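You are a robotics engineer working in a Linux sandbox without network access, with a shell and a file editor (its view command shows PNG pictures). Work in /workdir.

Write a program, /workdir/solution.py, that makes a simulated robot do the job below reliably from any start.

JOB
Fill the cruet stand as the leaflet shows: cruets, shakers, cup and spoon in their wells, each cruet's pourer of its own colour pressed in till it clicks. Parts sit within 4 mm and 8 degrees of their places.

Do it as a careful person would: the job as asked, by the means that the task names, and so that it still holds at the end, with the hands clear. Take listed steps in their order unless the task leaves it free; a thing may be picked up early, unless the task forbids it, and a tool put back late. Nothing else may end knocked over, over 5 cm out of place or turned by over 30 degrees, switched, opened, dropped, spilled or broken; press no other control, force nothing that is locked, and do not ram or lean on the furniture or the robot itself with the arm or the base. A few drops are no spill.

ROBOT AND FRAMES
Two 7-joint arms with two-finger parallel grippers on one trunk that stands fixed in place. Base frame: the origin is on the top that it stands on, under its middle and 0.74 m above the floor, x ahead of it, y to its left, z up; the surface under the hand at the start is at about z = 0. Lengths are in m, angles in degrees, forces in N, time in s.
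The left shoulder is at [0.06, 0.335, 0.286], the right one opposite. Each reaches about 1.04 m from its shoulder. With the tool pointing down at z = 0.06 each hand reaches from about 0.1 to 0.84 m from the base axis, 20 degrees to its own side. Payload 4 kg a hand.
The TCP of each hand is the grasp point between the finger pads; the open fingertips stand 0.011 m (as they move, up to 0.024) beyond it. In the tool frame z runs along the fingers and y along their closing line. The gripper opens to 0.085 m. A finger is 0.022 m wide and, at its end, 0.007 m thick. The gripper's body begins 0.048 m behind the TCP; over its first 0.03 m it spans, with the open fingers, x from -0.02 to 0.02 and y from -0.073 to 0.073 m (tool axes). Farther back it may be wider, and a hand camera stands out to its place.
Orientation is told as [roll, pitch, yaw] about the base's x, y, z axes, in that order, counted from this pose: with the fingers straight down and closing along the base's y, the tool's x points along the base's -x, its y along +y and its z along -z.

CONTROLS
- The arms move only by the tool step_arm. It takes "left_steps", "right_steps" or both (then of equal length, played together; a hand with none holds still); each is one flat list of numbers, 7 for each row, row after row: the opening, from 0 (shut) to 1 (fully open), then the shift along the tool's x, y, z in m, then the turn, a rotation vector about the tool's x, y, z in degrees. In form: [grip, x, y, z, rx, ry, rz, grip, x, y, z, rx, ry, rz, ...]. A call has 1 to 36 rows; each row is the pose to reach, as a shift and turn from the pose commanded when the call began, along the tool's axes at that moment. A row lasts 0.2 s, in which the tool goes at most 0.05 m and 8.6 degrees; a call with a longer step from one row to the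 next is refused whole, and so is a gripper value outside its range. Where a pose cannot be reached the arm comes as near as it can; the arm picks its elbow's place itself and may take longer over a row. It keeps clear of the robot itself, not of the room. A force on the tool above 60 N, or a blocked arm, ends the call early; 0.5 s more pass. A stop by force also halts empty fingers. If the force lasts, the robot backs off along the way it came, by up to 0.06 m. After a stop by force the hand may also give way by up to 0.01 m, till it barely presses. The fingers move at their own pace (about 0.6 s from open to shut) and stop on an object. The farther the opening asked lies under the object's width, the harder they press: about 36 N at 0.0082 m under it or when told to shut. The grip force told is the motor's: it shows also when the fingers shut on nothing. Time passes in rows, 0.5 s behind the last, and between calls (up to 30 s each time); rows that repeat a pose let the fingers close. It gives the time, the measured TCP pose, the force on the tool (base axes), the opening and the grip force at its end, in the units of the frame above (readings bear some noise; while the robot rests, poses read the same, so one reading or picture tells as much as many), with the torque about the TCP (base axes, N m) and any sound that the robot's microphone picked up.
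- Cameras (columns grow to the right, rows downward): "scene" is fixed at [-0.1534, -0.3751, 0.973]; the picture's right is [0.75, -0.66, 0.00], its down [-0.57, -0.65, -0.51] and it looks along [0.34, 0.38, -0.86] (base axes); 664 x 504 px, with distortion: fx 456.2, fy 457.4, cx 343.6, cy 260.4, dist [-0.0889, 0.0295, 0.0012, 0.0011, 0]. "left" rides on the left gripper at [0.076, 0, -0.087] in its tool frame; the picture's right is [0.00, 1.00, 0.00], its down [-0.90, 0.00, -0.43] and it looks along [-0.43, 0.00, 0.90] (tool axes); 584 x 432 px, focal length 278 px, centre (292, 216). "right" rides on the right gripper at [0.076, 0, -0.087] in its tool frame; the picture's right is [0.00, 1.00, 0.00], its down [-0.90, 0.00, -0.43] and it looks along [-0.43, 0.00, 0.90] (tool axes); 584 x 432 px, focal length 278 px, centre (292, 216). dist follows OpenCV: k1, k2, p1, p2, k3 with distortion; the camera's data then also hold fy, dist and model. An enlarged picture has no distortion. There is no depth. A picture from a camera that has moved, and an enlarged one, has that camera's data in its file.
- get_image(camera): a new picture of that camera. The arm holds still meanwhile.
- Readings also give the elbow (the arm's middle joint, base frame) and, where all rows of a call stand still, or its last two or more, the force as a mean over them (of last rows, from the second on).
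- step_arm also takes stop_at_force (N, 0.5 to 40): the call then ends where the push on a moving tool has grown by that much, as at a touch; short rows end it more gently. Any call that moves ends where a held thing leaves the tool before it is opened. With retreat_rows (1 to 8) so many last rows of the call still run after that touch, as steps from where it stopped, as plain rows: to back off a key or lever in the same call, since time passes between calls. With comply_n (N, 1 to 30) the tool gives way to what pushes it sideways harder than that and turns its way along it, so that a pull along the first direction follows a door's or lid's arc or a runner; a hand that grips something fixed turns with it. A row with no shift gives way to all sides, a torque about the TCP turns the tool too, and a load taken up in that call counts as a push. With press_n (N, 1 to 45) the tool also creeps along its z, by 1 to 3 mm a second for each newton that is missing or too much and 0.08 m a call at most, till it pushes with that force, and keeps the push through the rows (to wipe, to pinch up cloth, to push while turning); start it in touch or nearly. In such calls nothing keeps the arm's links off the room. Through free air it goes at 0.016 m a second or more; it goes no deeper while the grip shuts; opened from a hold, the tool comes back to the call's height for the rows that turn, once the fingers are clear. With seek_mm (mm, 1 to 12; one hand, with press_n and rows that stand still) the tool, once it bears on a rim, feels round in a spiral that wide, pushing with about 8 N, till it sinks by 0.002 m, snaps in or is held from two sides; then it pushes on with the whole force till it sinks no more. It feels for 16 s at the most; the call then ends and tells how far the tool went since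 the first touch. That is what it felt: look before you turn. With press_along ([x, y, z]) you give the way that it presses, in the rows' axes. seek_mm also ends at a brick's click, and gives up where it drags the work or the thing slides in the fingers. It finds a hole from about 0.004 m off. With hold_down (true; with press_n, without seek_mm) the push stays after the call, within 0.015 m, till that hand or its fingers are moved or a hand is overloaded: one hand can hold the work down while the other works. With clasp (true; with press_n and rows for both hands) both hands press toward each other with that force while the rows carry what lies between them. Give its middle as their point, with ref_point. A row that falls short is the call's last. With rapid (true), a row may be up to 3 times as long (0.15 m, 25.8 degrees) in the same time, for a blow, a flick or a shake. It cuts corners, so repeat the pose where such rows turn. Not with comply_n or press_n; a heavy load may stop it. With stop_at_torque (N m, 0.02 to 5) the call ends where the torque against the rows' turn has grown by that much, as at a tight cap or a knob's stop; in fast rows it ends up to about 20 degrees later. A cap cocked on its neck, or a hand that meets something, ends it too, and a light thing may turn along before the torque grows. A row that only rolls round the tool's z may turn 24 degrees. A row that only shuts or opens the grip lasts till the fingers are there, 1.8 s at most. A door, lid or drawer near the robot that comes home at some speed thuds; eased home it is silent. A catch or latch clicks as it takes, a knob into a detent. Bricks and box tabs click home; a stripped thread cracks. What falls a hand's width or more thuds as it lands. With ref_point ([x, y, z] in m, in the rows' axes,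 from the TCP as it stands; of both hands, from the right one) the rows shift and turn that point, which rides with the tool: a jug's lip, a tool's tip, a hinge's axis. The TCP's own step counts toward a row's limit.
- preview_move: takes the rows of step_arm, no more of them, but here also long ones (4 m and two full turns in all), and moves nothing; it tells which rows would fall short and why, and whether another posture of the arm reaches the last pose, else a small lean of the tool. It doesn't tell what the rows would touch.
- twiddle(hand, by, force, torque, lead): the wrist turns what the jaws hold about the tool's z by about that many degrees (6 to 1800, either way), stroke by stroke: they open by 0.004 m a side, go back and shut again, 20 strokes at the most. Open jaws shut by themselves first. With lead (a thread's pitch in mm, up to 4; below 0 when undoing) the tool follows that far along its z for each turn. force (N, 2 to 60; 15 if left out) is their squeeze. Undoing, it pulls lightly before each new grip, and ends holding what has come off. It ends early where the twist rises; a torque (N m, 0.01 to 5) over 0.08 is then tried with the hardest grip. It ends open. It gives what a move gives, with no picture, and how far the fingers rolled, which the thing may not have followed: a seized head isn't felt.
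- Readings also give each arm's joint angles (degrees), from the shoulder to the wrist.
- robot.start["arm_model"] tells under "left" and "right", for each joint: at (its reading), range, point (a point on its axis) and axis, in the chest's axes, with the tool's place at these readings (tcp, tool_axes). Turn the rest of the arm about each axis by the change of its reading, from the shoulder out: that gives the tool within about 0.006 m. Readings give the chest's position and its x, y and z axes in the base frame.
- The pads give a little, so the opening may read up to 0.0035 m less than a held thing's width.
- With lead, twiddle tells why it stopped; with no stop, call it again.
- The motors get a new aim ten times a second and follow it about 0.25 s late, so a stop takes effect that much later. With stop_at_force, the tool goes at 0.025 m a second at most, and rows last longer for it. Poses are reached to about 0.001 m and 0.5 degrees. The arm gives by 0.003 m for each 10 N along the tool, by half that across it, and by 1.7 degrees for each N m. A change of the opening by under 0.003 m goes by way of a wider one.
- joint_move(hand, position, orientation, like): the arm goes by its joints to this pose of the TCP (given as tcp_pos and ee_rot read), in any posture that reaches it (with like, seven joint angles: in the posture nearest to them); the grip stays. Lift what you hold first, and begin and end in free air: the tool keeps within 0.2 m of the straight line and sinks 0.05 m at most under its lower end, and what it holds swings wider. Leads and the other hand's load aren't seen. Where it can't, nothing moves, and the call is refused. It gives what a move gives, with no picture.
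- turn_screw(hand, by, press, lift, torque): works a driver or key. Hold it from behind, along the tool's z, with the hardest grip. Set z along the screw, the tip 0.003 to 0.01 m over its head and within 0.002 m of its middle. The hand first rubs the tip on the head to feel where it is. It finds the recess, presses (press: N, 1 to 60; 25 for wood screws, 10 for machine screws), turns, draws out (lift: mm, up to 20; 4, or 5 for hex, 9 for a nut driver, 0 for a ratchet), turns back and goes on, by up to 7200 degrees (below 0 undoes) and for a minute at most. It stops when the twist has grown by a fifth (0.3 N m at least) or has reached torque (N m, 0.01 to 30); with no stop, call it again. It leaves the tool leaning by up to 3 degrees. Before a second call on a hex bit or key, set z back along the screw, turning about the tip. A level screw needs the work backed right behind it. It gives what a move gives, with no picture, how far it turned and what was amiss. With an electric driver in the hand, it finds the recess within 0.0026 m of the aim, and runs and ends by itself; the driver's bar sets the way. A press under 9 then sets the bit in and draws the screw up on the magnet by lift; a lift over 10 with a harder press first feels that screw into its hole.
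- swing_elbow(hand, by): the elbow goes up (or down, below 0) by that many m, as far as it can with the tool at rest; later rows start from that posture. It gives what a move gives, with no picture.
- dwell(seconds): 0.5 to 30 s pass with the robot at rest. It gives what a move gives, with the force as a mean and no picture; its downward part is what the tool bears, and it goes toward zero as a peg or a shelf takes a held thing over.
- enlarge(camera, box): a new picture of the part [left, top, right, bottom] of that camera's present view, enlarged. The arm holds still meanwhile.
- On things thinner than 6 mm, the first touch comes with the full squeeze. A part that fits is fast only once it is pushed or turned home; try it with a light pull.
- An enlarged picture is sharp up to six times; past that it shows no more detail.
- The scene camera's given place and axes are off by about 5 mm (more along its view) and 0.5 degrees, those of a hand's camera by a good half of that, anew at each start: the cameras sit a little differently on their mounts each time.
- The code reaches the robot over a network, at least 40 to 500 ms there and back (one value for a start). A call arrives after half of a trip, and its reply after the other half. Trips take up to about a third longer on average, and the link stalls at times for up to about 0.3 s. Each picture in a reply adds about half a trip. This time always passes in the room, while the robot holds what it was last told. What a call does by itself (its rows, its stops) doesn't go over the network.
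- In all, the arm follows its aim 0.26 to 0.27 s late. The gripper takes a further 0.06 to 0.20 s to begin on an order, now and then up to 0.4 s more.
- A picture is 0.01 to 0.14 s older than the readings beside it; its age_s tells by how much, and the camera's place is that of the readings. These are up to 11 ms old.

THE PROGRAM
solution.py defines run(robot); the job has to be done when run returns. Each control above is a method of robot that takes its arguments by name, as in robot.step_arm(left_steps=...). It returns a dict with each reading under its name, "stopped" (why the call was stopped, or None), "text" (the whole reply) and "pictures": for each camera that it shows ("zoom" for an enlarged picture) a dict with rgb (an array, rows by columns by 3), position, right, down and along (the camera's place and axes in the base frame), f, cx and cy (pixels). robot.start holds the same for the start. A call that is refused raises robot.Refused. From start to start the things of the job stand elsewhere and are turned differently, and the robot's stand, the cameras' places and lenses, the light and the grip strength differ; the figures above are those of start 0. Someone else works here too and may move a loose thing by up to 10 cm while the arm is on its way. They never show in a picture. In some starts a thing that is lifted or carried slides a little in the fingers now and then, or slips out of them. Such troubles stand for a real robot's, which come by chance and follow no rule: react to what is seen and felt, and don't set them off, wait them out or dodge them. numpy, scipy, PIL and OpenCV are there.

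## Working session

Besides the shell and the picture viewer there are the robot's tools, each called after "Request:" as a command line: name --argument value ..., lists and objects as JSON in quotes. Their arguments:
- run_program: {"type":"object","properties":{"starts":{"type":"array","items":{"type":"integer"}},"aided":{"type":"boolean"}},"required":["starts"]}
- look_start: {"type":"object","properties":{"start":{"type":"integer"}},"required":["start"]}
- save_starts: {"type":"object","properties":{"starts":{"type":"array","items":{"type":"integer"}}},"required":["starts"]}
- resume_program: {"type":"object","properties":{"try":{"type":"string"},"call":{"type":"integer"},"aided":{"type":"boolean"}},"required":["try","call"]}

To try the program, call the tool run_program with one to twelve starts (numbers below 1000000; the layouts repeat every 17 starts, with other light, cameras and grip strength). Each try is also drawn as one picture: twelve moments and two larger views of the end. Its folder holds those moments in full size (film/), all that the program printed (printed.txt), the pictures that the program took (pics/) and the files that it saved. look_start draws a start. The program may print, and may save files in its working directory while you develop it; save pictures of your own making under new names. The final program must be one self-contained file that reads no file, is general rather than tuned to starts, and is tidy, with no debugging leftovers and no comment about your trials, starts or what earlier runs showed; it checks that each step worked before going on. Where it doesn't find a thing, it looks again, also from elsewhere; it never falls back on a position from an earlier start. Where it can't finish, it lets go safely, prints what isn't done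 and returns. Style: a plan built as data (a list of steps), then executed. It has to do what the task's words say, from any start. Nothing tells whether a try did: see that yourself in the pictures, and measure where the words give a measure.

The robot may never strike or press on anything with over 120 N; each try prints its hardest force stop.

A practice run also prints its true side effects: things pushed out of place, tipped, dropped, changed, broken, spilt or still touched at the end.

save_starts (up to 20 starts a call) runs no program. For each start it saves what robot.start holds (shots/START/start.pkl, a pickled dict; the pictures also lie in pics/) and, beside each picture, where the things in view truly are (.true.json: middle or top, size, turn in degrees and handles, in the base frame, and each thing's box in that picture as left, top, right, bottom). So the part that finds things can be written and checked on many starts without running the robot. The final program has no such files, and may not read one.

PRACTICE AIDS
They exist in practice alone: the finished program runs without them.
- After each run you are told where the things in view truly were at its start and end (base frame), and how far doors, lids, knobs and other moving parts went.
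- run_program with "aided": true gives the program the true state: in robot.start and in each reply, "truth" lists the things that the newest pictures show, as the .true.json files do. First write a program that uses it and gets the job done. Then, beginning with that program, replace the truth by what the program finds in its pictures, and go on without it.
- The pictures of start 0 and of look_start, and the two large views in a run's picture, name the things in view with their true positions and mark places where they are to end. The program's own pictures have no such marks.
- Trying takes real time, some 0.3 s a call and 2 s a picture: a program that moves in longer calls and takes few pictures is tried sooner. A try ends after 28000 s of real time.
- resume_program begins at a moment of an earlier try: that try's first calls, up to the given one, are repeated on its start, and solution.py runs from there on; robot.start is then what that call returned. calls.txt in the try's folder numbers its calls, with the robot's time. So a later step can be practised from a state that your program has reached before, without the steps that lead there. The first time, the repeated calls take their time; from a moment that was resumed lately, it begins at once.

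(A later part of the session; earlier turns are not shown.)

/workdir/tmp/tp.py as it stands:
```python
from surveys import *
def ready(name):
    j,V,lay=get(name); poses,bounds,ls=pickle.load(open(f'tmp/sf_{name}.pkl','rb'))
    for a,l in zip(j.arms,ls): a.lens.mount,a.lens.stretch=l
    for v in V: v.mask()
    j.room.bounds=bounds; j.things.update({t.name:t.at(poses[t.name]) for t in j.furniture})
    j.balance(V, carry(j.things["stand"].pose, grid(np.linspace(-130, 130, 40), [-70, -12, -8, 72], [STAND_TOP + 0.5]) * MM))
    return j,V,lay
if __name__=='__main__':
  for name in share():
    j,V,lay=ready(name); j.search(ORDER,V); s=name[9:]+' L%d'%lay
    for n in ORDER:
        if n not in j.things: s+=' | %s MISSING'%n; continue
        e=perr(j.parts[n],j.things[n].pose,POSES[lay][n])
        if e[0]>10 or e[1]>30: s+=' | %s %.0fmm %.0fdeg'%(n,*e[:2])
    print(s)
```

View /workdir/runs/028_start86/film.png

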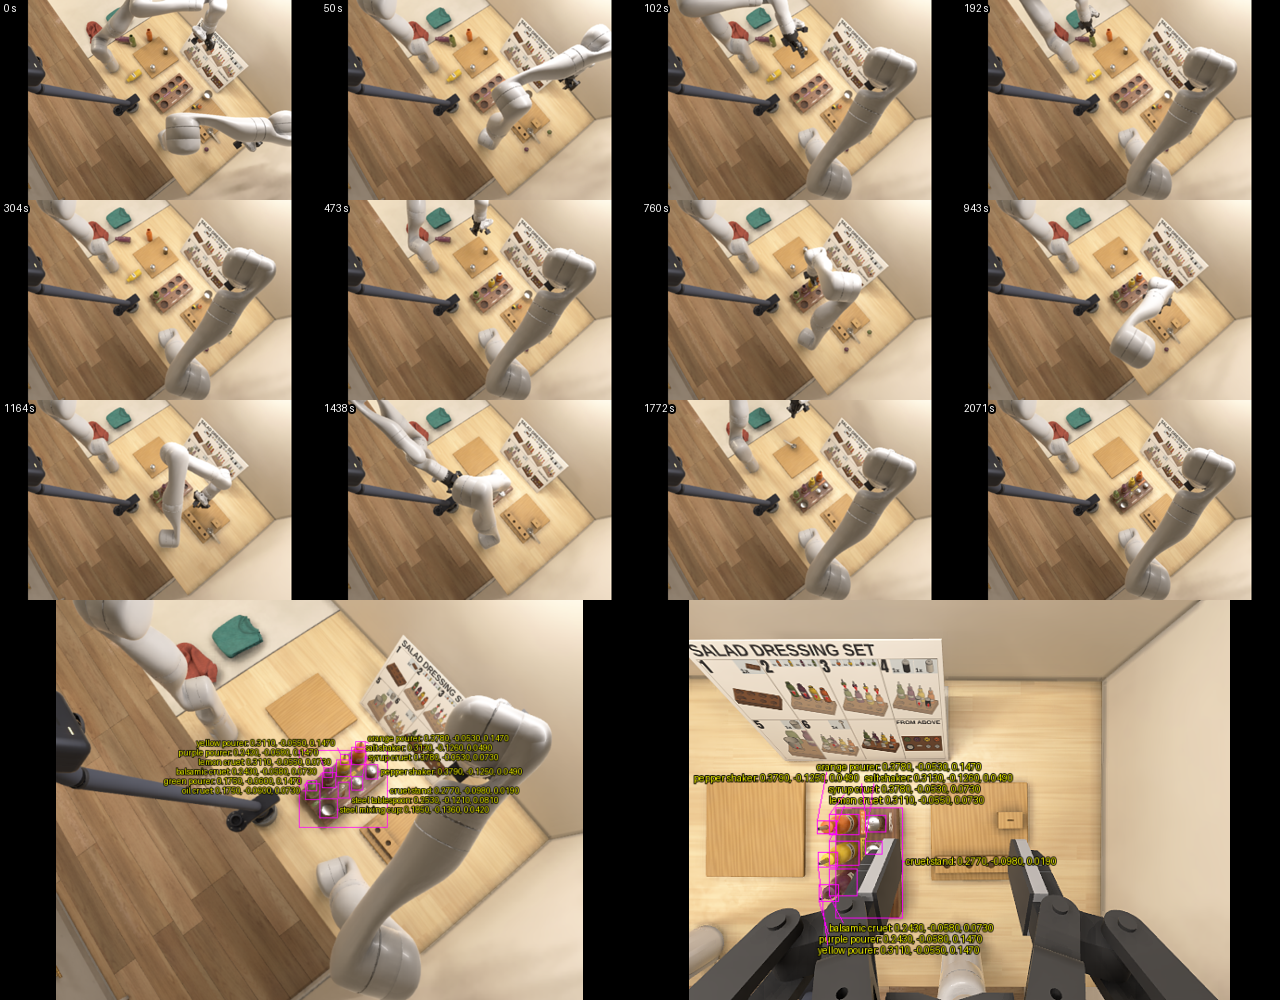

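Request:
run_program --starts '[77,87,88,89,90,91,92,93,94,95,96,97]' --aided false

```text
start 77: the program ran to its end; ended at 1566 s after 949 calls; force stops 0; side effects: none; picture: runs/031_start77/film.png
truly, at the start (base frame, m): cruet stand middle [0.235, 0.022, 0.019], turned -91.0 degrees; oil cruet middle [0.316, 0.474, 0.059], turned 79.0 degrees; balsamic cruet middle [0.343, 0.39, 0.071], turned 67.0 degrees; lemon cruet middle [0.293, 0.203, 0.071], turned 114.0 degrees; syrup cruet middle [0.42, 0.122, 0.059], turned 10.0 degrees; steel mixing cup middle [0.285, -0.209, 0.04], turned 16.0 degrees; steel tablespoon middle [0.419, -0.207, 0.015], turned -166.0 degrees; salt shaker middle [0.156, 0.225, 0.035], turned 167.0 degrees; pepper shaker middle [0.48, 0.325, 0.017], turned -87.0 degrees; green pourer middle [0.22, -0.453, 0.029], turned -127.0 degrees; purple pourer middle [0.276, -0.356, 0.025], turned 91.0 degrees; yellow pourer middle [0.15, -0.374, 0.029], turned -99.0 degrees; orange pourer middle [0.385, -0.485, 0.013], turned -1.0 degrees; leaflet middle [0.567, 0.019, 0.133], turned -90.0 degrees; drying board middle [0.306, -0.287, 0.018], turned -90.0 degrees
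truly, at the end (base frame, m): cruet stand middle [0.235, 0.022, 0.019], turned -91.0 degrees; oil cruet middle [0.278, 0.123, 0.073], turned -90.0 degrees; balsamic cruet middle [0.277, 0.055, 0.073], turned -92.0 degrees; lemon cruet middle [0.277, -0.013, 0.073], turned -92.0 degrees; syrup cruet middle [0.276, -0.079, 0.073], turned -90.0 degrees; steel mixing cup middle [0.201, 0.116, 0.042], turned 135.0 degrees; steel tablespoon middle [0.213, 0.048, 0.081], turned -91.0 degrees; salt shaker middle [0.203, -0.014, 0.049], turned -89.0 degrees; pepper shaker middle [0.204, -0.078, 0.049], turned -104.0 degrees; green pourer middle [0.278, 0.123, 0.147], turned -142.0 degrees; purple pourer middle [0.277, 0.055, 0.147], turned 78.0 degrees; yellow pourer middle [0.277, -0.013, 0.147], turned -116.0 degrees; orange pourer middle [0.276, -0.079, 0.147], turned -127.0 degrees
1286s the spoon may have been moved
1566s The cruet stand is filled.
seats: sta 235,22 oil 279,122 bal 278,55 lem 277,-12 syr 276,-79 sal 205,-14 pep 204,-78 cup 201,117 spo 213,48 yaw -91 cpu 96

start 87: the program ran to its end; ended at 1531 s after 934 calls; force stops 0; side effects: none; picture: runs/031_start87/film.png
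truly, at the start (base frame, m): cruet stand middle [0.34, 0.125, 0.019], turned -179.0 degrees; oil cruet middle [0.348, 0.358, 0.071], turned -35.0 degrees; balsamic cruet middle [0.26, 0.287, 0.059], turned -123.0 degrees; lemon cruet middle [0.472, 0.262, 0.059], turned 93.0 degrees; syrup cruet middle [0.256, 0.628, 0.059], turned 91.0 degrees; steel mixing cup middle [0.326, -0.134, 0.04], turned -32.0 degrees; steel tablespoon middle [0.242, -0.253, 0.008], turned 53.0 degrees; salt shaker middle [0.392, 0.435, 0.047], turned -142.0 degrees; pepper shaker middle [0.174, 0.441, 0.018], turned 89.0 degrees; green pourer middle [0.405, 0.018, 0.013], turned 29.0 degrees; purple pourer middle [0.408, -0.063, 0.041], turned 114.0 degrees; yellow pourer middle [0.35, -0.276, 0.029], turned 102.0 degrees; orange pourer middle [0.337, 0.007, 0.029], turned 157.0 degrees; leaflet middle [0.623, 0.101, 0.133], turned -92.0 degrees; drying board middle [0.356, -0.137, 0.018], turned -90.0 degrees; bamboo board middle [0.356, 0.453, 0.006], turned -90.0 degrees
truly, at the end (base frame, m): cruet stand middle [0.34, 0.125, 0.019], turned -179.0 degrees; oil cruet middle [0.44, 0.085, 0.073], turned -179.0 degrees; balsamic cruet middle [0.374, 0.085, 0.073], turned -180.0 degrees; lemon cruet middle [0.307, 0.083, 0.073], turned -178.0 degrees; syrup cruet middle [0.24, 0.08, 0.073], turned -180.0 degrees; steel mixing cup middle [0.433, 0.163, 0.042], turned 29.0 degrees; steel tablespoon middle [0.367, 0.147, 0.081], turned -179.0 degrees; salt shaker middle [0.304, 0.155, 0.049], turned 160.0 degrees; pepper shaker middle [0.241, 0.154, 0.049], turned -82.0 degrees; green pourer middle [0.44, 0.085, 0.147], turned 81.0 degrees; purple pourer middle [0.374, 0.085,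 0.147], turned -65.0 degrees; yellow pourer middle [0.307, 0.083, 0.147], turned -77.0 degrees; orange pourer middle [0.24, 0.08, 0.147], turned -145.0 degrees
1531s The cruet stand is filled.
seats: sta 340,125 oil 441,85 bal 374,84 lem 307,83 syr 240,82 sal 304,155 pep 240,154 cup 434,163 spo 366,148 yaw -179 cpu 100

start 88: the program ran to its end; ended at 1911 s after 1088 calls; force stops 0; side effects: none; picture: runs/031_start88/film.png
truly, at the start (base frame, m): cruet stand middle [0.23, 0.01, 0.019], turned -86.0 degrees; oil cruet middle [0.192, 0.358, 0.059], turned 63.0 degrees; balsamic cruet middle [0.44, 0.121, 0.059], turned 148.0 degrees; lemon cruet middle [0.439, 0.313, 0.071], turned 39.0 degrees; syrup cruet middle [0.225, 0.233, 0.071], turned 13.0 degrees; steel mixing cup middle [0.549, -0.325, 0.026], turned -68.0 degrees; steel tablespoon middle [0.41, -0.168, 0.008], turned 56.0 degrees; salt shaker middle [0.461, 0.397, 0.047], turned 137.0 degrees; pepper shaker middle [0.455, 0.236, 0.047], turned -91.0 degrees; green pourer middle [0.183, -0.402, 0.029], turned -174.0 degrees; purple pourer middle [0.341, -0.39, 0.041], turned -53.0 degrees; yellow pourer middle [0.27, -0.482, 0.013], turned 1.0 degrees; orange pourer middle [0.473, -0.146, 0.029], turned 105.0 degrees; drying board middle [0.357, -0.292, 0.018], turned -88.0 degrees; leaflet middle [0.628, 0.0, 0.133], turned -90.0 degrees; bamboo board middle [0.342, 0.315, 0.006], turned -88.0 degrees
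truly, at the end (base frame, m): cruet stand middle [0.23, 0.01, 0.019], turned -86.0 degrees; oil cruet middle [0.266, 0.114, 0.073], turned -85.0 degrees; balsamic cruet middle [0.271, 0.046, 0.073], turned -86.0 degrees; lemon cruet middle [0.274, -0.022, 0.073], turned -87.0 degrees; syrup cruet middle [0.279, -0.088, 0.073], turned -87.0 degrees; steel mixing cup middle [0.187, 0.102, 0.042], turned -7.0 degrees; steel tablespoon middle [0.207, 0.035, 0.081], turned -86.0 degrees; salt shaker middle [0.203, -0.029, 0.049], turned 73.0 degrees; pepper shaker middle [0.207, -0.093, 0.049], turned -131.0 degrees; green pourer middle [0.266, 0.114, 0.147], turned 162.0 degrees; purple pourer middle [0.271, 0.046, 0.147], turned 42.0 degrees; yellow pourer middle [0.274, -0.022, 0.147], turned 88.0 degrees; orange pourer middle [0.279, -0.088, 0.147], turned -103.0 degrees
535s the lemon cruet slipped out of the fingers
1299s the salt shaker may have been moved
1534s the fingers missed the cup
1681s the spoon may have been moved
1910s The cruet stand is filled.
seats: sta 230,10 oil 265,113 bal 270,46 lem 274,-21 syr 279,-88 sal 203,-28 pep 207,-92 cup 187,101 spo 206,34 yaw -86 cpu 131

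start 89: the program ran to its end; ended at 1887 s after 1075 calls; force stops 0; side effects: none; picture: runs/031_start89/film.png
truly, at the start (base frame, m): cruet stand middle [0.316, 0.058, 0.019], turned -90.0 degrees; oil cruet middle [0.208, 0.358, 0.059], turned 100.0 degrees; balsamic cruet middle [0.163, 0.403, 0.022], turned -84.0 degrees; lemon cruet middle [0.377, 0.336, 0.071], turned -17.0 degrees; syrup cruet middle [0.277, 0.26, 0.071], turned -115.0 degrees; steel mixing cup middle [0.345, -0.169, 0.04], turned 111.0 degrees; steel tablespoon middle [0.162, -0.132, 0.004], turned 129.0 degrees; salt shaker middle [0.546, 0.363, 0.017], turned -89.0 degrees; pepper shaker middle [0.356, 0.516, 0.035], turned 158.0 degrees; green pourer middle [0.332, -0.501, 0.013], turned -91.0 degrees; purple pourer middle [0.421, 0.143, 0.029], turned -76.0 degrees; yellow pourer middle [0.215, -0.331, 0.029], turned 5.0 degrees; orange pourer middle [0.45, -0.21, 0.041], turned -105.0 degrees; leaflet middle [0.615, 0.054, 0.133], turned -91.0 degrees; drying board middle [0.356, -0.237, 0.018], turned -90.0 degrees; bamboo board middle [0.362, 0.347, 0.006], turned -88.0 degrees
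truly, at the end (base frame, m): cruet stand middle [0.316, 0.058, 0.019], turned -90.0 degrees; oil cruet middle [0.357, 0.158, 0.073], turned -90.0 degrees; balsamic cruet middle [0.359, 0.092, 0.073], turned -90.0 degrees; lemon cruet middle [0.359, 0.024, 0.073], turned -88.0 degrees; syrup cruet middle [0.357, -0.042, 0.073], turned -91.0 degrees; steel mixing cup middle [0.281, 0.152, 0.042], turned -160.0 degrees; steel tablespoon middle [0.294, 0.085, 0.081], turned -90.0 degrees; salt shaker middle [0.285, 0.023, 0.049], turned 25.0 degrees; pepper shaker middle [0.287, -0.042, 0.049], turned -98.0 degrees; green pourer middle [0.357, 0.158, 0.147], turned -93.0 degrees; purple pourer middle [0.359, 0.092, 0.147], turned 89.0 degrees; yellow pourer middle [0.359, 0.024, 0.147], turned -127.0 degrees; orange pourer middle [0.357, -0.042, 0.147], turned -152.0 degrees
1255s the salt shaker may have been moved
1449s the cup may have been moved
1887s The cruet stand is filled.
seats: sta 316,58 oil 358,159 bal 358,92 lem 358,25 syr 358,-42 sal 286,22 pep 286,-42 cup 280,152 spo 293,84 yaw -90 cpu 111

start 90: the program ran to its end; ended at 1683 s after 920 calls; force stops 0; side effects: none; picture: runs/031_start90/film.png
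truly, at the start (base frame, m): cruet stand middle [0.259, 0.023, 0.019], turned -180.0 degrees; oil cruet middle [0.195, 0.394, 0.059], turned -83.0 degrees; balsamic cruet middle [0.352, 0.318, 0.071], turned 159.0 degrees; lemon cruet middle [0.462, 0.39, 0.071], turned -171.0 degrees; syrup cruet middle [0.324, 0.533, 0.059], turned -133.0 degrees; steel mixing cup middle [0.368, -0.133, 0.04], turned 174.0 degrees; steel tablespoon middle [0.462, -0.283, 0.016], turned -6.0 degrees; salt shaker middle [0.467, 0.184, 0.035], turned 45.0 degrees; pepper shaker middle [0.452, 0.533, 0.017], turned 2.0 degrees; green pourer middle [0.467, -0.099, 0.041], turned 100.0 degrees; purple pourer middle [0.332, -0.313, 0.041], turned -160.0 degrees; yellow pourer middle [0.48, -0.156, 0.041], turned -123.0 degrees; orange pourer middle [0.452, -0.027, 0.029], turned 24.0 degrees; drying board middle [0.358, -0.209, 0.018], turned -97.0 degrees; leaflet middle [0.628, 0.064, 0.133], turned -89.0 degrees; bamboo board middle [0.347, 0.358, 0.006], turned -89.0 degrees
truly, at the end (base frame, m): cruet stand middle [0.259, 0.023, 0.019], turned -180.0 degrees; oil cruet middle [0.359, -0.019, 0.073], turned 180.0 degrees; balsamic cruet middle [0.292, -0.019, 0.073], turned 180.0 degrees; lemon cruet middle [0.225, -0.019, 0.073], turned 179.0 degrees; syrup cruet middle [0.159, -0.019, 0.073], turned 180.0 degrees; steel mixing cup middle [0.353, 0.058, 0.042], turned 170.0 degrees; steel tablespoon middle [0.286, 0.044, 0.081], turned -180.0 degrees; salt shaker middle [0.223, 0.053, 0.049], turned -16.0 degrees; pepper shaker middle [0.159, 0.052, 0.049], turned 150.0 degrees; green pourer middle [0.359, -0.019, 0.147], turned 10.0 degrees; purple pourer middle [0.292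, -0.019, 0.147], turned -160.0 degrees; yellow pourer middle [0.225, -0.019, 0.147], turned 58.0 degrees; orange pourer middle [0.159, -0.019, 0.147], turned 99.0 degrees
526s the syrup cruet slipped out of the fingers
1223s the pepper shaker may have been moved
1682s The cruet stand is filled.
seats: sta 259,23 oil 360,-19 bal 293,-19 lem 226,-19 syr 159,-20 sal 223,53 pep 159,52 cup 353,59 spo 285,45 yaw -180 cpu 99

start 91: the program ran to its end; ended at 1697 s after 956 calls; force stops 0; side effects: none; picture: runs/031_start91/film.png
truly, at the start (base frame, m): cruet stand middle [0.35, 0.039, 0.019], turned -16.0 degrees; oil cruet middle [0.256, 0.557, 0.022], turned 1.0 degrees; balsamic cruet middle [0.554, 0.353, 0.022], turned 90.0 degrees; lemon cruet middle [0.206, 0.364, 0.059], turned 126.0 degrees; syrup cruet middle [0.322, 0.413, 0.071], turned 23.0 degrees; steel mixing cup middle [0.438, -0.236, 0.04], turned 23.0 degrees; steel tablespoon middle [0.345, -0.359, 0.014], turned -9.0 degrees; pepper shaker middle [0.187, 0.236, 0.035], turned 128.0 degrees; green pourer middle [0.438, -0.134, 0.041], turned 120.0 degrees; purple pourer middle [0.297, -0.386, 0.013], turned -43.0 degrees; yellow pourer middle [0.201, -0.372, 0.029], turned -170.0 degrees; orange pourer middle [0.18, -0.257, 0.029], turned 92.0 degrees; leaflet middle [0.619, 0.03, 0.133], turned -90.0 degrees; drying board middle [0.356, -0.237, 0.018], turned -90.0 degrees; bamboo board middle [0.356, 0.353, 0.006], turned -90.0 degrees
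truly, at the end (base frame, m): cruet stand middle [0.35, 0.039, 0.019], turned -16.0 degrees; oil cruet middle [0.265, 0.108, 0.073], turned -16.0 degrees; balsamic cruet middle [0.33, 0.089, 0.073], turned -17.0 degrees; lemon cruet middle [0.394, 0.07, 0.073], turned -15.0 degrees; syrup cruet middle [0.457, 0.052, 0.073], turned -16.0 degrees; steel mixing cup middle [0.25, 0.031, 0.042], turned 51.0 degrees; steel tablespoon middle [0.319, 0.026, 0.081], turned -16.0 degrees; salt shaker middle [0.376, 0.001, 0.049], turned 176.0 degrees; pepper shaker middle [0.438, -0.017, 0.049], turned -38.0 degrees; green pourer middle [0.265, 0.108, 0.147], turned 29.0 degrees; purple pourer middle [0.33, 0.089, 0.147], turned 38.0 degrees; yellow pourer middle [0.394, 0.07, 0.147], turned -154.0 degrees; orange pourer middle [0.457, 0.052, 0.147], turned 92.0 degrees
1697s The cruet stand is filled.
seats: sta 350,39 oil 265,108 bal 330,89 lem 394,70 syr 458,51 sal 376,0 pep 437,-18 cup 250,31 spo 319,25 yaw -16 cpu 100

start 92: the program ran to its end; ended at 1982 s after 1065 calls; force stops 0; side effects: none; picture: runs/031_start92/film.png
truly, at the start (base frame, m): cruet stand middle [0.308, -0.05, 0.019], turned -90.0 degrees; oil cruet middle [0.322, 0.376, 0.071], turned -121.0 degrees; balsamic cruet middle [0.558, 0.319, 0.022], turned -88.0 degrees; lemon cruet middle [0.206, 0.342, 0.059], turned 25.0 degrees; syrup cruet middle [0.453, 0.398, 0.071], turned -167.0 degrees; steel mixing cup middle [0.389, -0.488, 0.033], turned 177.0 degrees; steel tablespoon middle [0.332, -0.368, 0.016], turned 146.0 degrees; salt shaker middle [0.301, 0.116, 0.034], turned -176.0 degrees; pepper shaker middle [0.172, 0.167, 0.018], turned -85.0 degrees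; green pourer middle [0.194, -0.028, 0.029], turned -140.0 degrees; purple pourer middle [0.456, 0.01, 0.029], turned 173.0 degrees; yellow pourer middle [0.439, -0.195, 0.029], turned -117.0 degrees; orange pourer middle [0.389, -0.355, 0.041], turned 40.0 degrees; drying board middle [0.347, -0.335, 0.018], turned -92.0 degrees; leaflet middle [0.613, -0.071, 0.133], turned -92.0 degrees
truly, at the end (base frame, m): cruet stand middle [0.308, -0.05, 0.019], turned -90.0 degrees; oil cruet middle [0.35, 0.049, 0.073], turned -90.0 degrees; balsamic cruet middle [0.349, -0.017, 0.073], turned -91.0 degrees; lemon cruet middle [0.35, -0.084, 0.073], turned -94.0 degrees; syrup cruet middle [0.351, -0.15, 0.073], turned -88.0 degrees; steel mixing cup middle [0.273, 0.043, 0.042], turned -47.0 degrees; steel tablespoon middle [0.287, -0.024, 0.081], turned -90.0 degrees; salt shaker middle [0.278, -0.086, 0.049], turned 51.0 degrees; pepper shaker middle [0.278, -0.15, 0.049], turned -10.0 degrees; green pourer middle [0.35, 0.049, 0.147], turned 116.0 degrees; purple pourer middle [0.349, -0.017, 0.147], turned 128.0 degrees; yellow pourer middle [0.35, -0.084, 0.147], turned -165.0 degrees; orange pourer middle [0.351, -0.15, 0.147], turned -2.0 degrees
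1257s the pepper shaker may have been moved
1981s The cruet stand is filled.
seats: sta 308,-50 oil 350,51 bal 350,-16 lem 350,-83 syr 350,-150 sal 278,-86 pep 278,-150 cup 272,44 spo 285,-24 yaw -90 cpu 102

start 93: the program ran to its end; ended at 1377 s after 882 calls; force stops 0; side effects: none; picture: runs/031_start93/film.png
truly, at the start (base frame, m): cruet stand middle [0.192, -0.132, 0.019], turned 171.0 degrees; oil cruet middle [0.435, 0.116, 0.071], turned 64.0 degrees; balsamic cruet middle [0.421, -0.05, 0.059], turned -3.0 degrees; lemon cruet middle [0.205, 0.255, 0.059], turned -59.0 degrees; syrup cruet middle [0.176, 0.022, 0.059], turned 129.0 degrees; steel mixing cup middle [0.469, -0.537, 0.04], turned 7.0 degrees; steel tablespoon middle [0.256, -0.536, 0.024], turned -147.0 degrees; salt shaker middle [0.309, 0.309, 0.035], turned -53.0 degrees; pepper shaker middle [0.262, 0.061, 0.047], turned 22.0 degrees; green pourer middle [0.417, -0.427, 0.041], turned 105.0 degrees; purple pourer middle [0.442, -0.258, 0.029], turned -103.0 degrees; orange pourer middle [0.385, -0.509, 0.041], turned -162.0 degrees; leaflet middle [0.625, -0.118, 0.133], turned -89.0 degrees; drying board middle [0.369, -0.49, 0.018], turned -92.0 degrees; bamboo board middle [0.364, 0.143, 0.006], turned -85.0 degrees
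truly, at the end (base frame, m): cruet stand middle [0.192, -0.132, 0.019], turned 171.0 degrees; oil cruet middle [0.284, -0.19, 0.073], turned 170.0 degrees; balsamic cruet middle [0.217, -0.178, 0.073], turned 172.0 degrees; lemon cruet middle [0.153, -0.168, 0.073], turned 170.0 degrees; syrup cruet middle [0.087, -0.156, 0.073], turned 169.0 degrees; steel mixing cup middle [0.29, -0.111, 0.042], turned 179.0 degrees; steel tablespoon middle [0.22, -0.114, 0.081], turned 171.0 degrees; salt shaker middle [0.161, -0.095, 0.049], turned -61.0 degrees; pepper shaker middle [0.097, -0.085, 0.049], turned -48.0 degrees; green pourer middle [0.284, -0.19, 0.147], turned -158.0 degrees; purple pourer middle [0.217, -0.178, 0.147], turned -81.0 degrees; yellow pourer middle [0.153, -0.168, 0.147], turned 156.0 degrees; orange pourer middle [0.087, -0.156, 0.147], turned -162.0 degrees
1377s The cruet stand is filled.
seats: sta 192,-132 oil 285,-189 bal 218,-178 lem 152,-168 syr 86,-158 sal 161,-96 pep 98,-86 cup 290,-111 spo 221,-113 yaw 171 cpu 95

start 94: the program ran to its end; ended at 1527 s after 961 calls; force stops 0; side effects: none; picture: runs/031_start94/film.png
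truly, at the start (base frame, m): cruet stand middle [0.235, 0.022, 0.019], turned -91.0 degrees; oil cruet middle [0.316, 0.474, 0.059], turned 79.0 degrees; balsamic cruet middle [0.343, 0.39, 0.071], turned 67.0 degrees; lemon cruet middle [0.293, 0.203, 0.071], turned 114.0 degrees; syrup cruet middle [0.42, 0.122, 0.059], turned 10.0 degrees; steel mixing cup middle [0.285, -0.209, 0.04], turned 16.0 degrees; steel tablespoon middle [0.419, -0.207, 0.015], turned -166.0 degrees; salt shaker middle [0.156, 0.225, 0.035], turned 167.0 degrees; pepper shaker middle [0.48, 0.325, 0.017], turned -87.0 degrees; green pourer middle [0.22, -0.453, 0.029], turned -127.0 degrees; purple pourer middle [0.276, -0.356, 0.025], turned 91.0 degrees; yellow pourer middle [0.15, -0.374, 0.029], turned -99.0 degrees; orange pourer middle [0.385, -0.485, 0.013], turned -1.0 degrees; leaflet middle [0.567, 0.019, 0.133], turned -90.0 degrees; drying board middle [0.306, -0.287, 0.018], turned -90.0 degrees
truly, at the end (base frame, m): cruet stand middle [0.235, 0.022, 0.019], turned -91.0 degrees; oil cruet middle [0.279, 0.12, 0.073], turned -89.0 degrees; balsamic cruet middle [0.277, 0.054, 0.073], turned -91.0 degrees; lemon cruet middle [0.276, -0.013, 0.073], turned -91.0 degrees; syrup cruet middle [0.276, -0.08, 0.073], turned -94.0 degrees; steel mixing cup middle [0.2, 0.116, 0.042], turned 136.0 degrees; steel tablespoon middle [0.213, 0.047, 0.081], turned -94.0 degrees; salt shaker middle [0.206, -0.013, 0.049], turned -73.0 degrees; pepper shaker middle [0.204, -0.078, 0.049], turned -102.0 degrees; green pourer middle [0.279, 0.12, 0.147], turned -18.0 degrees; purple pourer middle [0.277, 0.054, 0.147], turned -161.0 degrees; yellow pourer middle [0.276, -0.013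, 0.147], turned -117.0 degrees; orange pourer middle [0.276, -0.08, 0.147], turned -131.0 degrees
1526s The cruet stand is filled.
seats: sta 235,22 oil 279,122 bal 277,55 lem 276,-12 syr 275,-79 sal 204,-14 pep 203,-78 cup 200,116 spo 213,48 yaw -91 cpu 105

start 95: the program ran to its end; ended at 1669 s after 940 calls; force stops 0; side effects: none; picture: runs/031_start95/film.png
truly, at the start (base frame, m): cruet stand middle [0.21, 0.084, 0.019], turned -172.0 degrees; oil cruet middle [0.393, 0.437, 0.071], turned 83.0 degrees; balsamic cruet middle [0.471, 0.149, 0.059], turned -10.0 degrees; lemon cruet middle [0.399, 0.197, 0.059], turned 169.0 degrees; syrup cruet middle [0.432, 0.308, 0.071], turned 115.0 degrees; steel mixing cup middle [0.207, -0.321, 0.033], turned 165.0 degrees; steel tablespoon middle [0.414, -0.15, 0.014], turned 175.0 degrees; salt shaker middle [0.43, 0.518, 0.035], turned 62.0 degrees; pepper shaker middle [0.469, 0.453, 0.047], turned -4.0 degrees; green pourer middle [0.398, -0.25, 0.041], turned 59.0 degrees; purple pourer middle [0.456, -0.173, 0.041], turned 25.0 degrees; yellow pourer middle [0.225, -0.401, 0.029], turned 6.0 degrees; orange pourer middle [0.324, -0.316, 0.041], turned 84.0 degrees; leaflet middle [0.621, 0.099, 0.133], turned -93.0 degrees; drying board middle [0.356, -0.237, 0.018], turned -90.0 degrees
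truly, at the end (base frame, m): cruet stand middle [0.21, 0.084, 0.019], turned -172.0 degrees; oil cruet middle [0.317, 0.057, 0.073], turned -172.0 degrees; balsamic cruet middle [0.249, 0.047, 0.073], turned -172.0 degrees; lemon cruet middle [0.183, 0.038, 0.073], turned -172.0 degrees; syrup cruet middle [0.116, 0.029, 0.073], turned -171.0 degrees; steel mixing cup middle [0.298, 0.132, 0.042], turned 158.0 degrees; steel tablespoon middle [0.233, 0.11, 0.081], turned -172.0 degrees; salt shaker middle [0.171, 0.109, 0.049], turned 25.0 degrees; pepper shaker middle [0.107, 0.1, 0.049], turned -86.0 degrees; green pourer middle [0.317, 0.057, 0.147], turned -68.0 degrees; purple pourer middle [0.249, 0.047, 0.147], turned -147.0 degrees; yellow pourer middle [0.183, 0.038, 0.147], turned -32.0 degrees; orange pourer middle [0.116, 0.029, 0.147], turned 32.0 degrees
1403s the spoon may have been moved
1669s The cruet stand is filled.
seats: sta 210,84 oil 315,56 bal 249,47 lem 183,38 syr 116,29 sal 170,109 pep 107,100 cup 298,133 spo 233,110 yaw -172 cpu 121

start 96: the program ran to its end; ended at 1580 s after 1041 calls; force stops 0; side effects: none; picture: runs/031_start96/film.png
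truly, at the start (base frame, m): cruet stand middle [0.287, -0.059, 0.019], turned -90.0 degrees; oil cruet middle [0.452, -0.035, 0.059], turned 156.0 degrees; balsamic cruet middle [0.332, 0.195, 0.071], turned 101.0 degrees; lemon cruet middle [0.354, 0.471, 0.022], turned 172.0 degrees; syrup cruet middle [0.414, 0.239, 0.071], turned 98.0 degrees; steel mixing cup middle [0.345, -0.272, 0.04], turned 58.0 degrees; steel tablespoon middle [0.127, -0.237, 0.004], turned 92.0 degrees; salt shaker middle [0.176, 0.357, 0.017], turned 80.0 degrees; pepper shaker middle [0.46, 0.062, 0.035], turned -167.0 degrees; green pourer middle [0.29, -0.483, 0.029], turned 146.0 degrees; purple pourer middle [0.47, -0.15, 0.029], turned -55.0 degrees; yellow pourer middle [0.199, -0.436, 0.029], turned 162.0 degrees; orange pourer middle [0.221, -0.251, 0.029], turned 73.0 degrees; leaflet middle [0.613, -0.022, 0.133], turned -90.0 degrees; drying board middle [0.356, -0.337, 0.018], turned -90.0 degrees
truly, at the end (base frame, m): cruet stand middle [0.287, -0.059, 0.019], turned -90.0 degrees; oil cruet middle [0.328, 0.042, 0.073], turned -91.0 degrees; balsamic cruet middle [0.328, -0.025, 0.073], turned -92.0 degrees; lemon cruet middle [0.33, -0.093, 0.073], turned -91.0 degrees; syrup cruet middle [0.329, -0.161, 0.073], turned -92.0 degrees; steel mixing cup middle [0.251, 0.034, 0.042], turned 163.0 degrees; steel tablespoon middle [0.265, -0.032, 0.081], turned -90.0 degrees; salt shaker middle [0.257, -0.094, 0.049], turned -63.0 degrees; pepper shaker middle [0.258, -0.159, 0.049], turned -167.0 degrees; green pourer middle [0.328, 0.042, 0.147], turned 100.0 degrees; purple pourer middle [0.328, -0.025, 0.147], turned -102.0 degrees; yellow pourer middle [0.33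, -0.093, 0.147], turned 146.0 degrees; orange pourer middle [0.329, -0.161, 0.147], turned -63.0 degrees
1133s the salt shaker may have been moved
1580s The cruet stand is filled.
seats: sta 287,-59 oil 328,42 bal 329,-25 lem 329,-92 syr 329,-159 sal 257,-95 pep 257,-159 cup 250,35 spo 264,-33 yaw -90 cpu 101

start 97: the program ran to its end; ended at 1484 s after 952 calls; force stops 0; side effects: none; picture: runs/031_start97/film.png
truly, at the start (base frame, m): cruet stand middle [0.316, -0.042, 0.019], turned -90.0 degrees; oil cruet middle [0.57, 0.293, 0.022], turned 85.0 degrees; balsamic cruet middle [0.183, 0.25, 0.059], turned 123.0 degrees; lemon cruet middle [0.448, 0.228, 0.071], turned 100.0 degrees; syrup cruet middle [0.27, 0.213, 0.071], turned 104.0 degrees; steel mixing cup middle [0.441, -0.344, 0.04], turned 83.0 degrees; steel tablespoon middle [0.4, -0.098, 0.039], turned 61.0 degrees; salt shaker middle [0.238, 0.428, 0.035], turned 45.0 degrees; pepper shaker middle [0.24, 0.326, 0.047], turned -132.0 degrees; green pourer middle [0.324, -0.451, 0.041], turned -155.0 degrees; purple pourer middle [0.467, -0.035, 0.029], turned -131.0 degrees; yellow pourer middle [0.211, -0.132, 0.029], turned 110.0 degrees; orange pourer middle [0.445, -0.253, 0.029], turned -97.0 degrees; leaflet middle [0.61, -0.031, 0.133], turned -89.0 degrees; bamboo board middle [0.361, 0.237, 0.006], turned -90.0 degrees; drying board middle [0.348, -0.374, 0.018], turned -100.0 degrees
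truly, at the end (base frame, m): cruet stand middle [0.316, -0.042, 0.019], turned -90.0 degrees; oil cruet middle [0.357, 0.059, 0.073], turned -91.0 degrees; balsamic cruet middle [0.357, -0.009, 0.073], turned -90.0 degrees; lemon cruet middle [0.359, -0.075, 0.073], turned -89.0 degrees; syrup cruet middle [0.357, -0.142, 0.073], turned -89.0 degrees; steel mixing cup middle [0.28, 0.052, 0.042], turned -156.0 degrees; steel tablespoon middle [0.294, -0.015, 0.081], turned -90.0 degrees; salt shaker middle [0.285, -0.079, 0.049], turned -165.0 degrees; pepper shaker middle [0.285, -0.142, 0.049], turned 109.0 degrees; green pourer middle [0.357, 0.059, 0.147], turned -158.0 degrees; purple pourer middle [0.357, -0.009, 0.147], turned -175.0 degrees; yellow pourer middle [0.359, -0.075, 0.147], turned 65.0 degrees; orange pourer middle [0.357, -0.142, 0.147], turned -140.0 degrees
1484s The cruet stand is filled.
seats: sta 316,-42 oil 358,59 bal 358,-8 lem 358,-75 syr 358,-142 sal 286,-78 pep 286,-142 cup 280,52 spo 293,-16 yaw -90 cpu 101
```

```bash
cd /workdir; cp -r dev dev_031; cat tmp/p0.txt tmp/p1.txt | grep '|' | cut -c1-200; cat tmp/p0.txt tmp/p1.txt | wc -l; grep -h -c "" runs/031_*/log.txt | tr '\n' ' '; grep -H "STOP" runs/031_*/log.txt | grep -v "STOP touch" | cut -c10-260 | head -20; grep -H "REFUSED\|BUG\|Traceback\|thud\|pop" runs/031_*/log.txt | cut -c10-220 | head -30
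```

```text
37 L3 | cup 17mm 98deg
11
565 944 1057 1032 948 612 1829 1252 2146 945 1013 560 start88/log.txt: 531.4   call 279 step_arm {'stop_at_force': 15} [439.2 312.  175.1] F [0.3, -0.3, -0.6] w0.0  STOP stopped in row 9 (left hand): the held thing left the tool; the commanded pose is now the measured one
start88/log.txt: 567.2   call 301 step_arm {'stop_at_force': 15} [437.5 312.5 178.9] F [0.4, -0.1, 0.1] w0.0  STOP stopped in row 11 (left hand): the held thing left the tool; the commanded pose is now the measured one
start90/log.txt: 521.7   call 280 step_arm {'stop_at_force': 15} [323.7 534.1 176.6] F [0.0, 0.9, -0.7] w0.0  STOP stopped in row 12 (left hand): the held thing left the tool; the commanded pose is now the measured one
start87/log.txt: 784.3     REFUSED joint_move it found no way there; nothing moved [-159.  -79.   30.  134.   39.  112.  -23.] from [array([-159.,  -78.,   26.,  132.,   40.,  114.,  -27.])]
start88/log.txt:1645.7    REFUSED joint_move it found no way there; nothing moved [ 101.   54.  -24.   85.   64.  113. -153.] from [array([ 102.,   71.,  -21.,   82.,   65.,  104., -165.])]
start88/log.txt:1645.7    REFUSED joint_move it found no way there; nothing moved [ 101.   54.  -24.   85.   64.  113. -153.] from [array([ 102.,   71.,  -21.,   82.,   65.,  104., -165.])]
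start88/log.txt:1645.7    REFUSED joint_move it found no way there; nothing moved [ 102.   61.  -18.   79.   67.  103. -153.] from [array([ 102.,   71.,  -21.,   82.,   65.,  104., -165.])]
start90/log.txt:1563.5    REFUSED joint_move it found no way there; nothing moved [-46.  30.  96. 134.  32. 108. -73.] from [array([-74.,  20., 100., 137.,  35.,  94., -76.])]
start94/log.txt:1422.3    REFUSED joint_move it found no way there; nothing moved [108.  38.   8.  93.  36.  72. -32.] from [array([ 96.,   5.,  29.,  76.,   4.,  89., -43.])]
start96/log.txt:1325.7    REFUSED joint_move it found no way there; nothing moved [-21.  71. -47. 102. -55.  80. -35.] from [array([ 15.,  68., -52.,  71., -25.,  77., -55.])]
```

```bash
cd /workdir && sed -n 297,522p dev/p8_job.py
```

```text
    def close_on(self, arm, part, grasp, dig=0):
        """Reach for a part from close by, a little deeper if there is room for that, and shut the fingers."""
        tool = part.pose @ grasp.tool
        arm.arrive(backed(tool, BACK_OFF - 10 * MM))
        if not arm.move(backed(tool, dig / 2), pace=4 * MM, stop_at_force=5)["stopped"] and dig:
            arm.move(backed(tool, -dig), pace=0.6 * MM, stop_at_force=2.5)
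        missed = local(tool, arm.tool[:3, 3])
        if reached := missed[2] > -3 * MM and norm(missed[:2]) < 3 * MM:
            arm.set_opening(0)
        if not reached or abs(arm.width - grasp.width) > 4.5 * MM:
            self.planner.failures.append(tool)
            arm.set_opening(grasp.width + FINGER_ROOM)
            arm.move(backed(arm.tool), pace=0.01)
            raise Mishap(f"the fingers missed the {part.name}")
        arm.load = part.at(frame(-missed * [1, 0, 1]) @ inverse(grasp.tool))

    def grip(self, part, pick, views):
        """Go to a part, make sure that it is still there, and grip it."""
        arm, grasp, others = pick.arm, pick.grasp, self.room.without(part.name)
        arm.set_opening(grasp.width + FINGER_ROOM)
        arm.travel(backed(part.pose @ grasp.tool), pick.posture)
        view = arm.picture(part.skin, 1.5)
        found = fit(part, views + [view], leeway(1, 1, 1, 1), FINE_SEARCH, others)
        if (support(found, [view], others) < 0.4 * support(found, views, others)
                and not any(norm(part.centre - doubt) < 3 * MM for doubt in self.doubts)):
            self.doubts.append(part.centre)
            raise Mishap(f"the {part.name} may have been moved")
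        self.close_on(arm, found, grasp, 4.5 * MM * (part.shape is SPOON))
        self.forget(part.name)

    def take(self, part, pick, views):
        self.grip(part, pick, views)
        pick.arm.rise(LIFT)

    def hand_over(self, giver):
        """Pass the load to the other hand, which takes it from its other side."""
        for _ in range(3):
            if not (meeting := self.planner.meeting(giver, giver.load, giver.grasp, *self.seat_of(giver.load.name))):
                raise Mishap(f"no way to hand the {giver.load.name} over")
            (pick, *offer), planned = meeting, giver.load.pose
            giver.travel(*offer)
            self.measure_load(giver)
            if np.less(apart(planned, giver.load.pose), (8 * MM, 6)).all():
                break
        pick.arm.set_opening(pick.grasp.width + FINGER_ROOM)
        pick.arm.travel(backed(giver.held.pose @ pick.grasp.tool, 0.1), pick.posture)
        self.close_on(pick.arm, giver.held, pick.grasp)
        giver.load = None
        giver.set_opening(giver.width + RELEASE_ROOM)
        giver.move(backed(giver.tool, 0.1))
        giver.park()
        return pick.arm

    def choose_place(self, arm, rest, to_seat, misses):
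        """Where to put the load as it is now held: a place, and the things that it goes into there."""
        part, grasp = arm.load, arm.grasp

        def aside(poses):
            for pose in poses:
                for air in (0, 4 * MM)[:1 + (part.shape is SPOON)]:
                    goals, costs = self.planner.place_costs(part, grasp, shifted(pose, EZ * air), [])
                    if place := self.planner.place(arm, part, grasp, goals, costs):
                        return place, []
            return None

        goal, mates = self.seat_of(part.name)
        goals, costs = self.planner.place_costs(part, grasp, goal, mates)
        if part.shape is CRUET:
            twist = np.abs(wrap(heading(goals) - heading(goal)))
            costs = costs + 4 * (twist > 1) + twist / 20
        seat = to_seat and self.planner.place(arm, part, grasp, goals, costs)
        if seat and misses < 2 and (rest is None or seat.cost < EASY):
            return seat, mates
        choice = (aside([] if rest is None else [rest]) or aside(self.planner.rests(arm.held)) or seat and (seat, mates)
                  or aside(self.planner.rests(arm.held, tipping=True)))
        if not choice:
            raise Mishap(f"no room to put the {part.name}")
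        return choice

    def set_down(self, arm):
        """Lower a load that hangs just over its seat's floor; a spoon is stood against its slot's back wall."""
        if spoon := arm.load.shape is SPOON:
            arm.move(shifted(arm.tool, self.things["stand"].pose[:3, 1] * 3 * MM), pace=0.3 * MM, stop_at_force=1.5)
        if arm.rise(-6 * MM, 0.5 * MM, 2.5)["stopped"] and spoon:
            arm.rise(-0.8 * MM)

    def lower(self, arm, goal, depth):
        """Lower the load to a goal that lies so deep in its seat; whether it has come to rest there."""
        tool = goal @ inverse(arm.load.pose)
        plug, clicks = arm.load.name in POURERS, self.room.clicks

        def touches(height, pace, force):
            return bool(arm.rise(tool[2, 3] + height - arm.tool[2, 3], pace, force)["stopped"])

        def deep():
            return self.room.clicks > clicks or arm.tool[2, 3] - tool[2, 3] < max(depth - 5 * MM, 8 * MM)

        arm.arrive(shifted(tool, EZ * (depth + 8 * MM)))
        if not depth:
            return touches(-25 * MM, 1.5 * MM, 4)
        if arm.load.shape is SPOON:
            width, top = arm.width, tool[2, 3] + depth
            for aside in TAPS:
                arm.arrive(shifted(tool, EZ * (depth + 3 * MM) + goal[:3, :2] @ aside))
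                if not touches(depth - 7 * MM, 0.6 * MM, 2.5):
                    if home := touches(-8 * MM, 1.2 * MM, 3) and deep():
                        arm.rise(1.2 * MM)
                        self.set_down(arm)
                    return home
                if abs(arm.width - width) > MM or arm.tool[2, 3] < top - 4 * MM:
                    break
                arm.rise(3 * MM)
            return False
        if not touches(-8 * MM, 2 * MM, 12 if plug else 5):
            return False
        if deep():
            return True
        arm.rows(np.zeros((3, 6)), press_n=8, seek_mm=5, press_along=(tool[:3, :3].T @ -EZ).tolist())
        return touches(-8 * MM, 2 * MM, 12 if plug else 8) and deep()

    def let_go(self, arm):
        part, arm.load = arm.held, None
        self.things[part.name] = part
        arm.set_opening(arm.width + RELEASE_ROOM)
        arm.move(backed(arm.tool), pace=8 * MM)

    def put(self, arm, rest, to_seat=True):
        """Put the load in its seat or, where that cannot be done as it is held, down; whether it is in its seat."""
        name, misses = arm.load.name, 0
        for _ in range(8):
            place, mates = self.choose_place(arm, rest, to_seat, misses)
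            hover, goal = shifted(place.goal @ inverse(arm.load.pose), EZ * LIFT), place.goal
            try:
                arm.travel(hover, place.posture)
            except NoWay:
                continue
            views = self.measure_load(arm)
            if mates:
                roll = inverse(self.seat_of(name)[0]) @ goal
                self.check_stand(views)
                goal = self.seat_of(name)[0] @ roll
            distance, turning = apart(hover, shifted(goal @ inverse(arm.load.pose), EZ * LIFT))
            cost = self.planner.place_costs(arm.load, arm.grasp, goal, mates)[1][0]
            if distance > 25 * MM or turning > 10 or np.isinf(cost):
                continue
            if self.lower(arm, goal, 0 if not mates else PLUG if name in POURERS else WELL_DEPTH):
                self.let_go(arm)
                return bool(mates)
            arm.rise(hover[2, 3] - arm.tool[2, 3])
            misses += 1
        raise Mishap(f"the {name} could not be put down")

    def free_hands(self):
        """After a mishap: set down what is held, and lift the hands clear. A hand opens only after a touch."""
        for arm in self.arms:
            for _ in range(3):
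                    if arm.load is not None:
                        self.put(arm, None, to_seat=False)
            with contextlib.suppress(Mishap):
                if arm.load is not None and arm.rise(-arm.held.low[2] - 10 * MM, 8 * MM, 4)["stopped"]:
                    self.let_go(arm)
                if arm.tool[2, 3] < 0.2:
                    arm.rise(40 * MM)

    def set_aside(self, name):
        """Move a part to a free spot from which it can be taken in its turn; whether there was a way."""
        views = self.look(name)
        planner, seat = self.later(name)
        if way := self.planner.way(self.things[name], *seat, planner):
            self.take(self.things[name], way, views)
            self.put(way.arm, way.rest, to_seat=False)
        return bool(way)

    def clear_round(self, things):
        """Set aside the nearest other loose thing by these; whether there was one."""
        points = np.vstack([thing.skin for thing in things])
        near = sorted((thing.distance(points).min(), thing.name) for thing in self.loose(things[0].name))
        return any(self.set_aside(neighbour) for distance, neighbour in near if distance < 0.1)

    def draw_out(self, part):
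        """Draw a part that cannot be gripped where it lies a little way into the open, with the shut fingers."""
        if not (plan := self.planner.tug(part)):
            raise Mishap(f"no way to take the {part.name}")
        arm, posture, (above, start, end, _) = plan
        arm.set_opening(0)
        arm.travel(above, posture)
        if arm.rise(-42 * MM, 1.5 * MM, 3)["stopped"] and arm.tool[2, 3] > start[2, 3] - 3 * MM:
            arm.rise(-1.5 * MM)
        arm.move(shifted(arm.tool, (end - start)[:3, 3]), pace=3 * MM, stop_at_force=15)
        arm.rise(40 * MM)

    def press_home(self, pourer, views):
        """Press a pourer that stands in its cruet from above, harder each time, till it holds."""
        if not (pick := next(iter(self.planner.all_picks(pourer)), None)):
            raise Mishap(f"no way to press the {pourer.name}")
        self.grip(pourer, pick, views)
        for force in (12, 20, 30):
            pick.arm.rise(3 * MM)
            pick.arm.rise(-20 * MM, 2 * MM, force)
            if self.spare_clicks() > 0:
                break
        self.let_go(pick.arm)
        self.confirm(pourer.name)

    def adjust(self, part, hinge, spin, views):
        """Turn a part where it sits, about a point: grip it, ease it off its floor, turn it and set it down."""
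        if not (plan := self.planner.turning(part, frame(hinge, spin) @ shifted(part.pose, -hinge))):
            raise Mishap(f"no way to turn the {part.name}")
        pick, way = plan
        self.grip(part, pick, views)
        tools = shifted(way @ inverse(part.pose) @ pick.arm.tool, EZ * 1.2 * MM)
        if not pick.arm.through(tools, stop_at_force=12)["stopped"]:
            pick.arm.arrive(tools[-1])
        self.set_down(pick.arm)
        self.let_go(pick.arm)

    def turn_label(self, cruet):
        """Turn a cruet in its well so that its label faces the front; one with a pourer is turned by that."""
        name = next((pourer for pourer in self.seated if POURERS.get(pourer) == cruet), cruet)
        views = self.look(name)
        if part := self.sitting(name, views):
            self.adjust(part, part.centre, turn(EZ, -self.label_errors[cruet]), views)
        self.confirm(name)

    def straighten(self, spoon, views):
```

```bash
cd /workdir && ps aux | grep tp.py | head -3; cat tmp/p0.txt tmp/p1.txt | tr '\n' ';'; cat lg.sh; bash lg.sh 031_start88 1440 1700 | cut -c1-170 | grep -v "support\|check_stand" | head -90
```

```text
agent    29546  0.0  0.0   4320  2680 ?        S    04:39   0:00 grep tp.py
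34 L0;36 L2;38 L4;42 L8;46 L12;35 L1;37 L3 | cup 17mm 98deg;41 L7;44 L10;47 L13;50 L16;#!/bin/bash
# lg.sh RUN t0 t1 [exclude-regex]
awk -v a=$2 -v b=$3 '{t=$1+0; if ($1 ~ /^[0-9.]+$/) cur=t; if (cur>=a && cur<=b) print}' /workdir/runs/$1/log.txt | grep -Ev "< (refresh|measure_load|look |bring|overview)|> let_go|${4:-XXXX}" | sed -E 's/ +cpu[0-9]+//; s/ +/ /g; s/step_arm //; s/.stop_at_force.: /f/; s/\[ /[/g' | cut -c1-${W:-190}
1444.7 load v174 best 0.00 moved [-0.2 -0.2 0.9] 0.3deg w34.8 pepper shaker@[208. -92. 99.] 
1444.7 > lower left P[207. -92. 14.] 0.02
1454.9 call 828 {f5} [207.7 -91.9 79.4] F [-0.2, -0.8, 0.6] w34.8 STOP touch
1454.9 < lower = True
1460.3 < put = True
1460.3 < sitting pepper shaker = pepper shaker@[207. -93. 49.]
1460.3 > seat [cup]
1460.3 > bring cup False
1460.3 > look cup
1481.7 polish [v177,v178,v179,v180] [0.21,cup@[551. -331. 40.]]
1481.7 find_part [v177,v178,v179,v180] [0.20,cup@[552. -332. 29.]]
1490.9 polish [v177..v182] [0.20,cup@[551. -330. 40.]]
1490.9 find_part [v177..v182] [0.17,cup@[551. -343. 32.]]
1505.3 polish [v179..v184] [0.12,cup@[551. -336. 28.]]
1505.3 find_part [v179..v184] [0.20,cup@[547. -328. 34.]]
1505.3 < way cup@[547. -328. 34.] = Pick(right c5.6 slant45 w58 z57 restNone)
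1505.3 > grip cup@[547. -328. 34.] Pick(right c5.6 slant45 w58 z57 restNone) [v179..v184]
1524.5 call 866 {f5} [565.7 -335.9 55.5] F [0.5, -0.7, 0.0] w69.8 
1533.9 PRINT the fingers missed the cup
1533.9 > free_hands
1536.9 call 872 {f15} [571.9 -346.5 144. ] F [0.2, 1.1, -0.5] w69.8 
1536.9 > bring cup False
1536.9 > look cup
1551.1 polish [v186,v187,v188,v189] [0.18,cup@[553. -331. 35.]]
1551.1 find_part [v186,v187,v188,v189] [0.24,cup@[546. -331. 28.]]
1566.7 polish [v186..v191] [0.18,cup@[546. -331. 28.]]
1566.7 find_part [v186..v191] [0.18,cup@[543. -333. 34.]]
1575.2 polish [v188..v193] [0.14,cup@[543. -334. 34.]]
1575.2 find_part [v188..v193] [0.45,cup@[549. -330. 26.]]
1575.2 < way cup@[549. -330. 26.] = Pick(right c8.5 slant75 w58 z53 rest[420. -300. 12.])
1575.2 > grip cup@[549. -330. 26.] Pick(right c8.5 slant75 w58 z53 rest[420. -300. 12.]) [v188..v193]
1592.5 call 903 {f5} [572.3 -327.2 37.4] F [0.6, 0.1, 0.5] w69.8 
1595.8 < close_on right = None
1599.2 call 906 {f15} [572.7 -327.1 87.5] F [0.7, -0.3, -0.4] w57.6 
1599.2 > put right P[420. -300. 12.]
1599.2 < choose_place right = [Place(c8.6 [187. 101. 14.] yaw-101),[stand]]
1599.2 < search = [.,.,.,.,.,.,.,.,.,.,.,.]
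1623.1 load v197 best 0.00 moved [0.1 0.1 0.1] 0.9deg w56.8 cup@[187. 101. 92.] 
1623.1 > lower right P[188. 101. 14.] 0.02
1633.6 call 923 {f5} [179.6 103.1 67.8] F [0.6, -0.3, 1.0] w56.8 STOP touch
1633.6 < lower = True
1639.0 < put = True
1639.0 < sitting cup = cup@[188. 102. 42.]
1639.0 > seat [spoon]
1639.0 > bring spoon False
1639.0 > look spoon
1645.7 REFUSED joint_move it found no way there; nothing moved [101. 54. -24. 85. 64. 113. -153.] from [array([102., 71., -21., 82., 65., 104., -165.])]
1645.7 REFUSED joint_move it found no way there; nothing moved [101. 54. -24. 85. 64. 113. -153.] from [array([102., 71., -21., 82., 65., 104., -165.])]
1645.7 < search = [.,.,.,.,.]
1645.7 REFUSED joint_move it found no way there; nothing moved [102. 61. -18. 79. 67. 103. -153.] from [array([102., 71., -21., 82., 65., 104., -165.])]
1645.7 < search = [.,.,.,.,.]
1667.8 polish [v200,v201,v202,v203] [0.62,spoon@[380. -241. 16.]]
1667.8 < way spoon@[380. -241. 16.] = Pick(right c8.7 slant30 w14 z81 restNone)
1667.8 > grip spoon@[380. -241. 16.] Pick(right c8.7 slant30 w14 z81 restNone) [v200,v201,v202,v203]
1680.6 PRINT the spoon may have been moved
1680.6 > free_hands
1683.9 call 955 {f15} [379. -188.1 108. ] F [-0.6, -0.5, -0.6] w26.4 
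1683.9 > bring spoon False
1683.9 > look spoon
1695.0 polish [v205,v206,v207,v208] [0.63,spoon@[379. -241. 16.]]
1695.0 < way spoon@[379. -241. 16.] = Pick(right c9.4 slant30 w14 z81 restNone)
1695.0 > grip spoon@[379. -241. 16.] Pick(right c9.4 slant30 w14 z81 restNone) [v205,v206,v207,v208]
```

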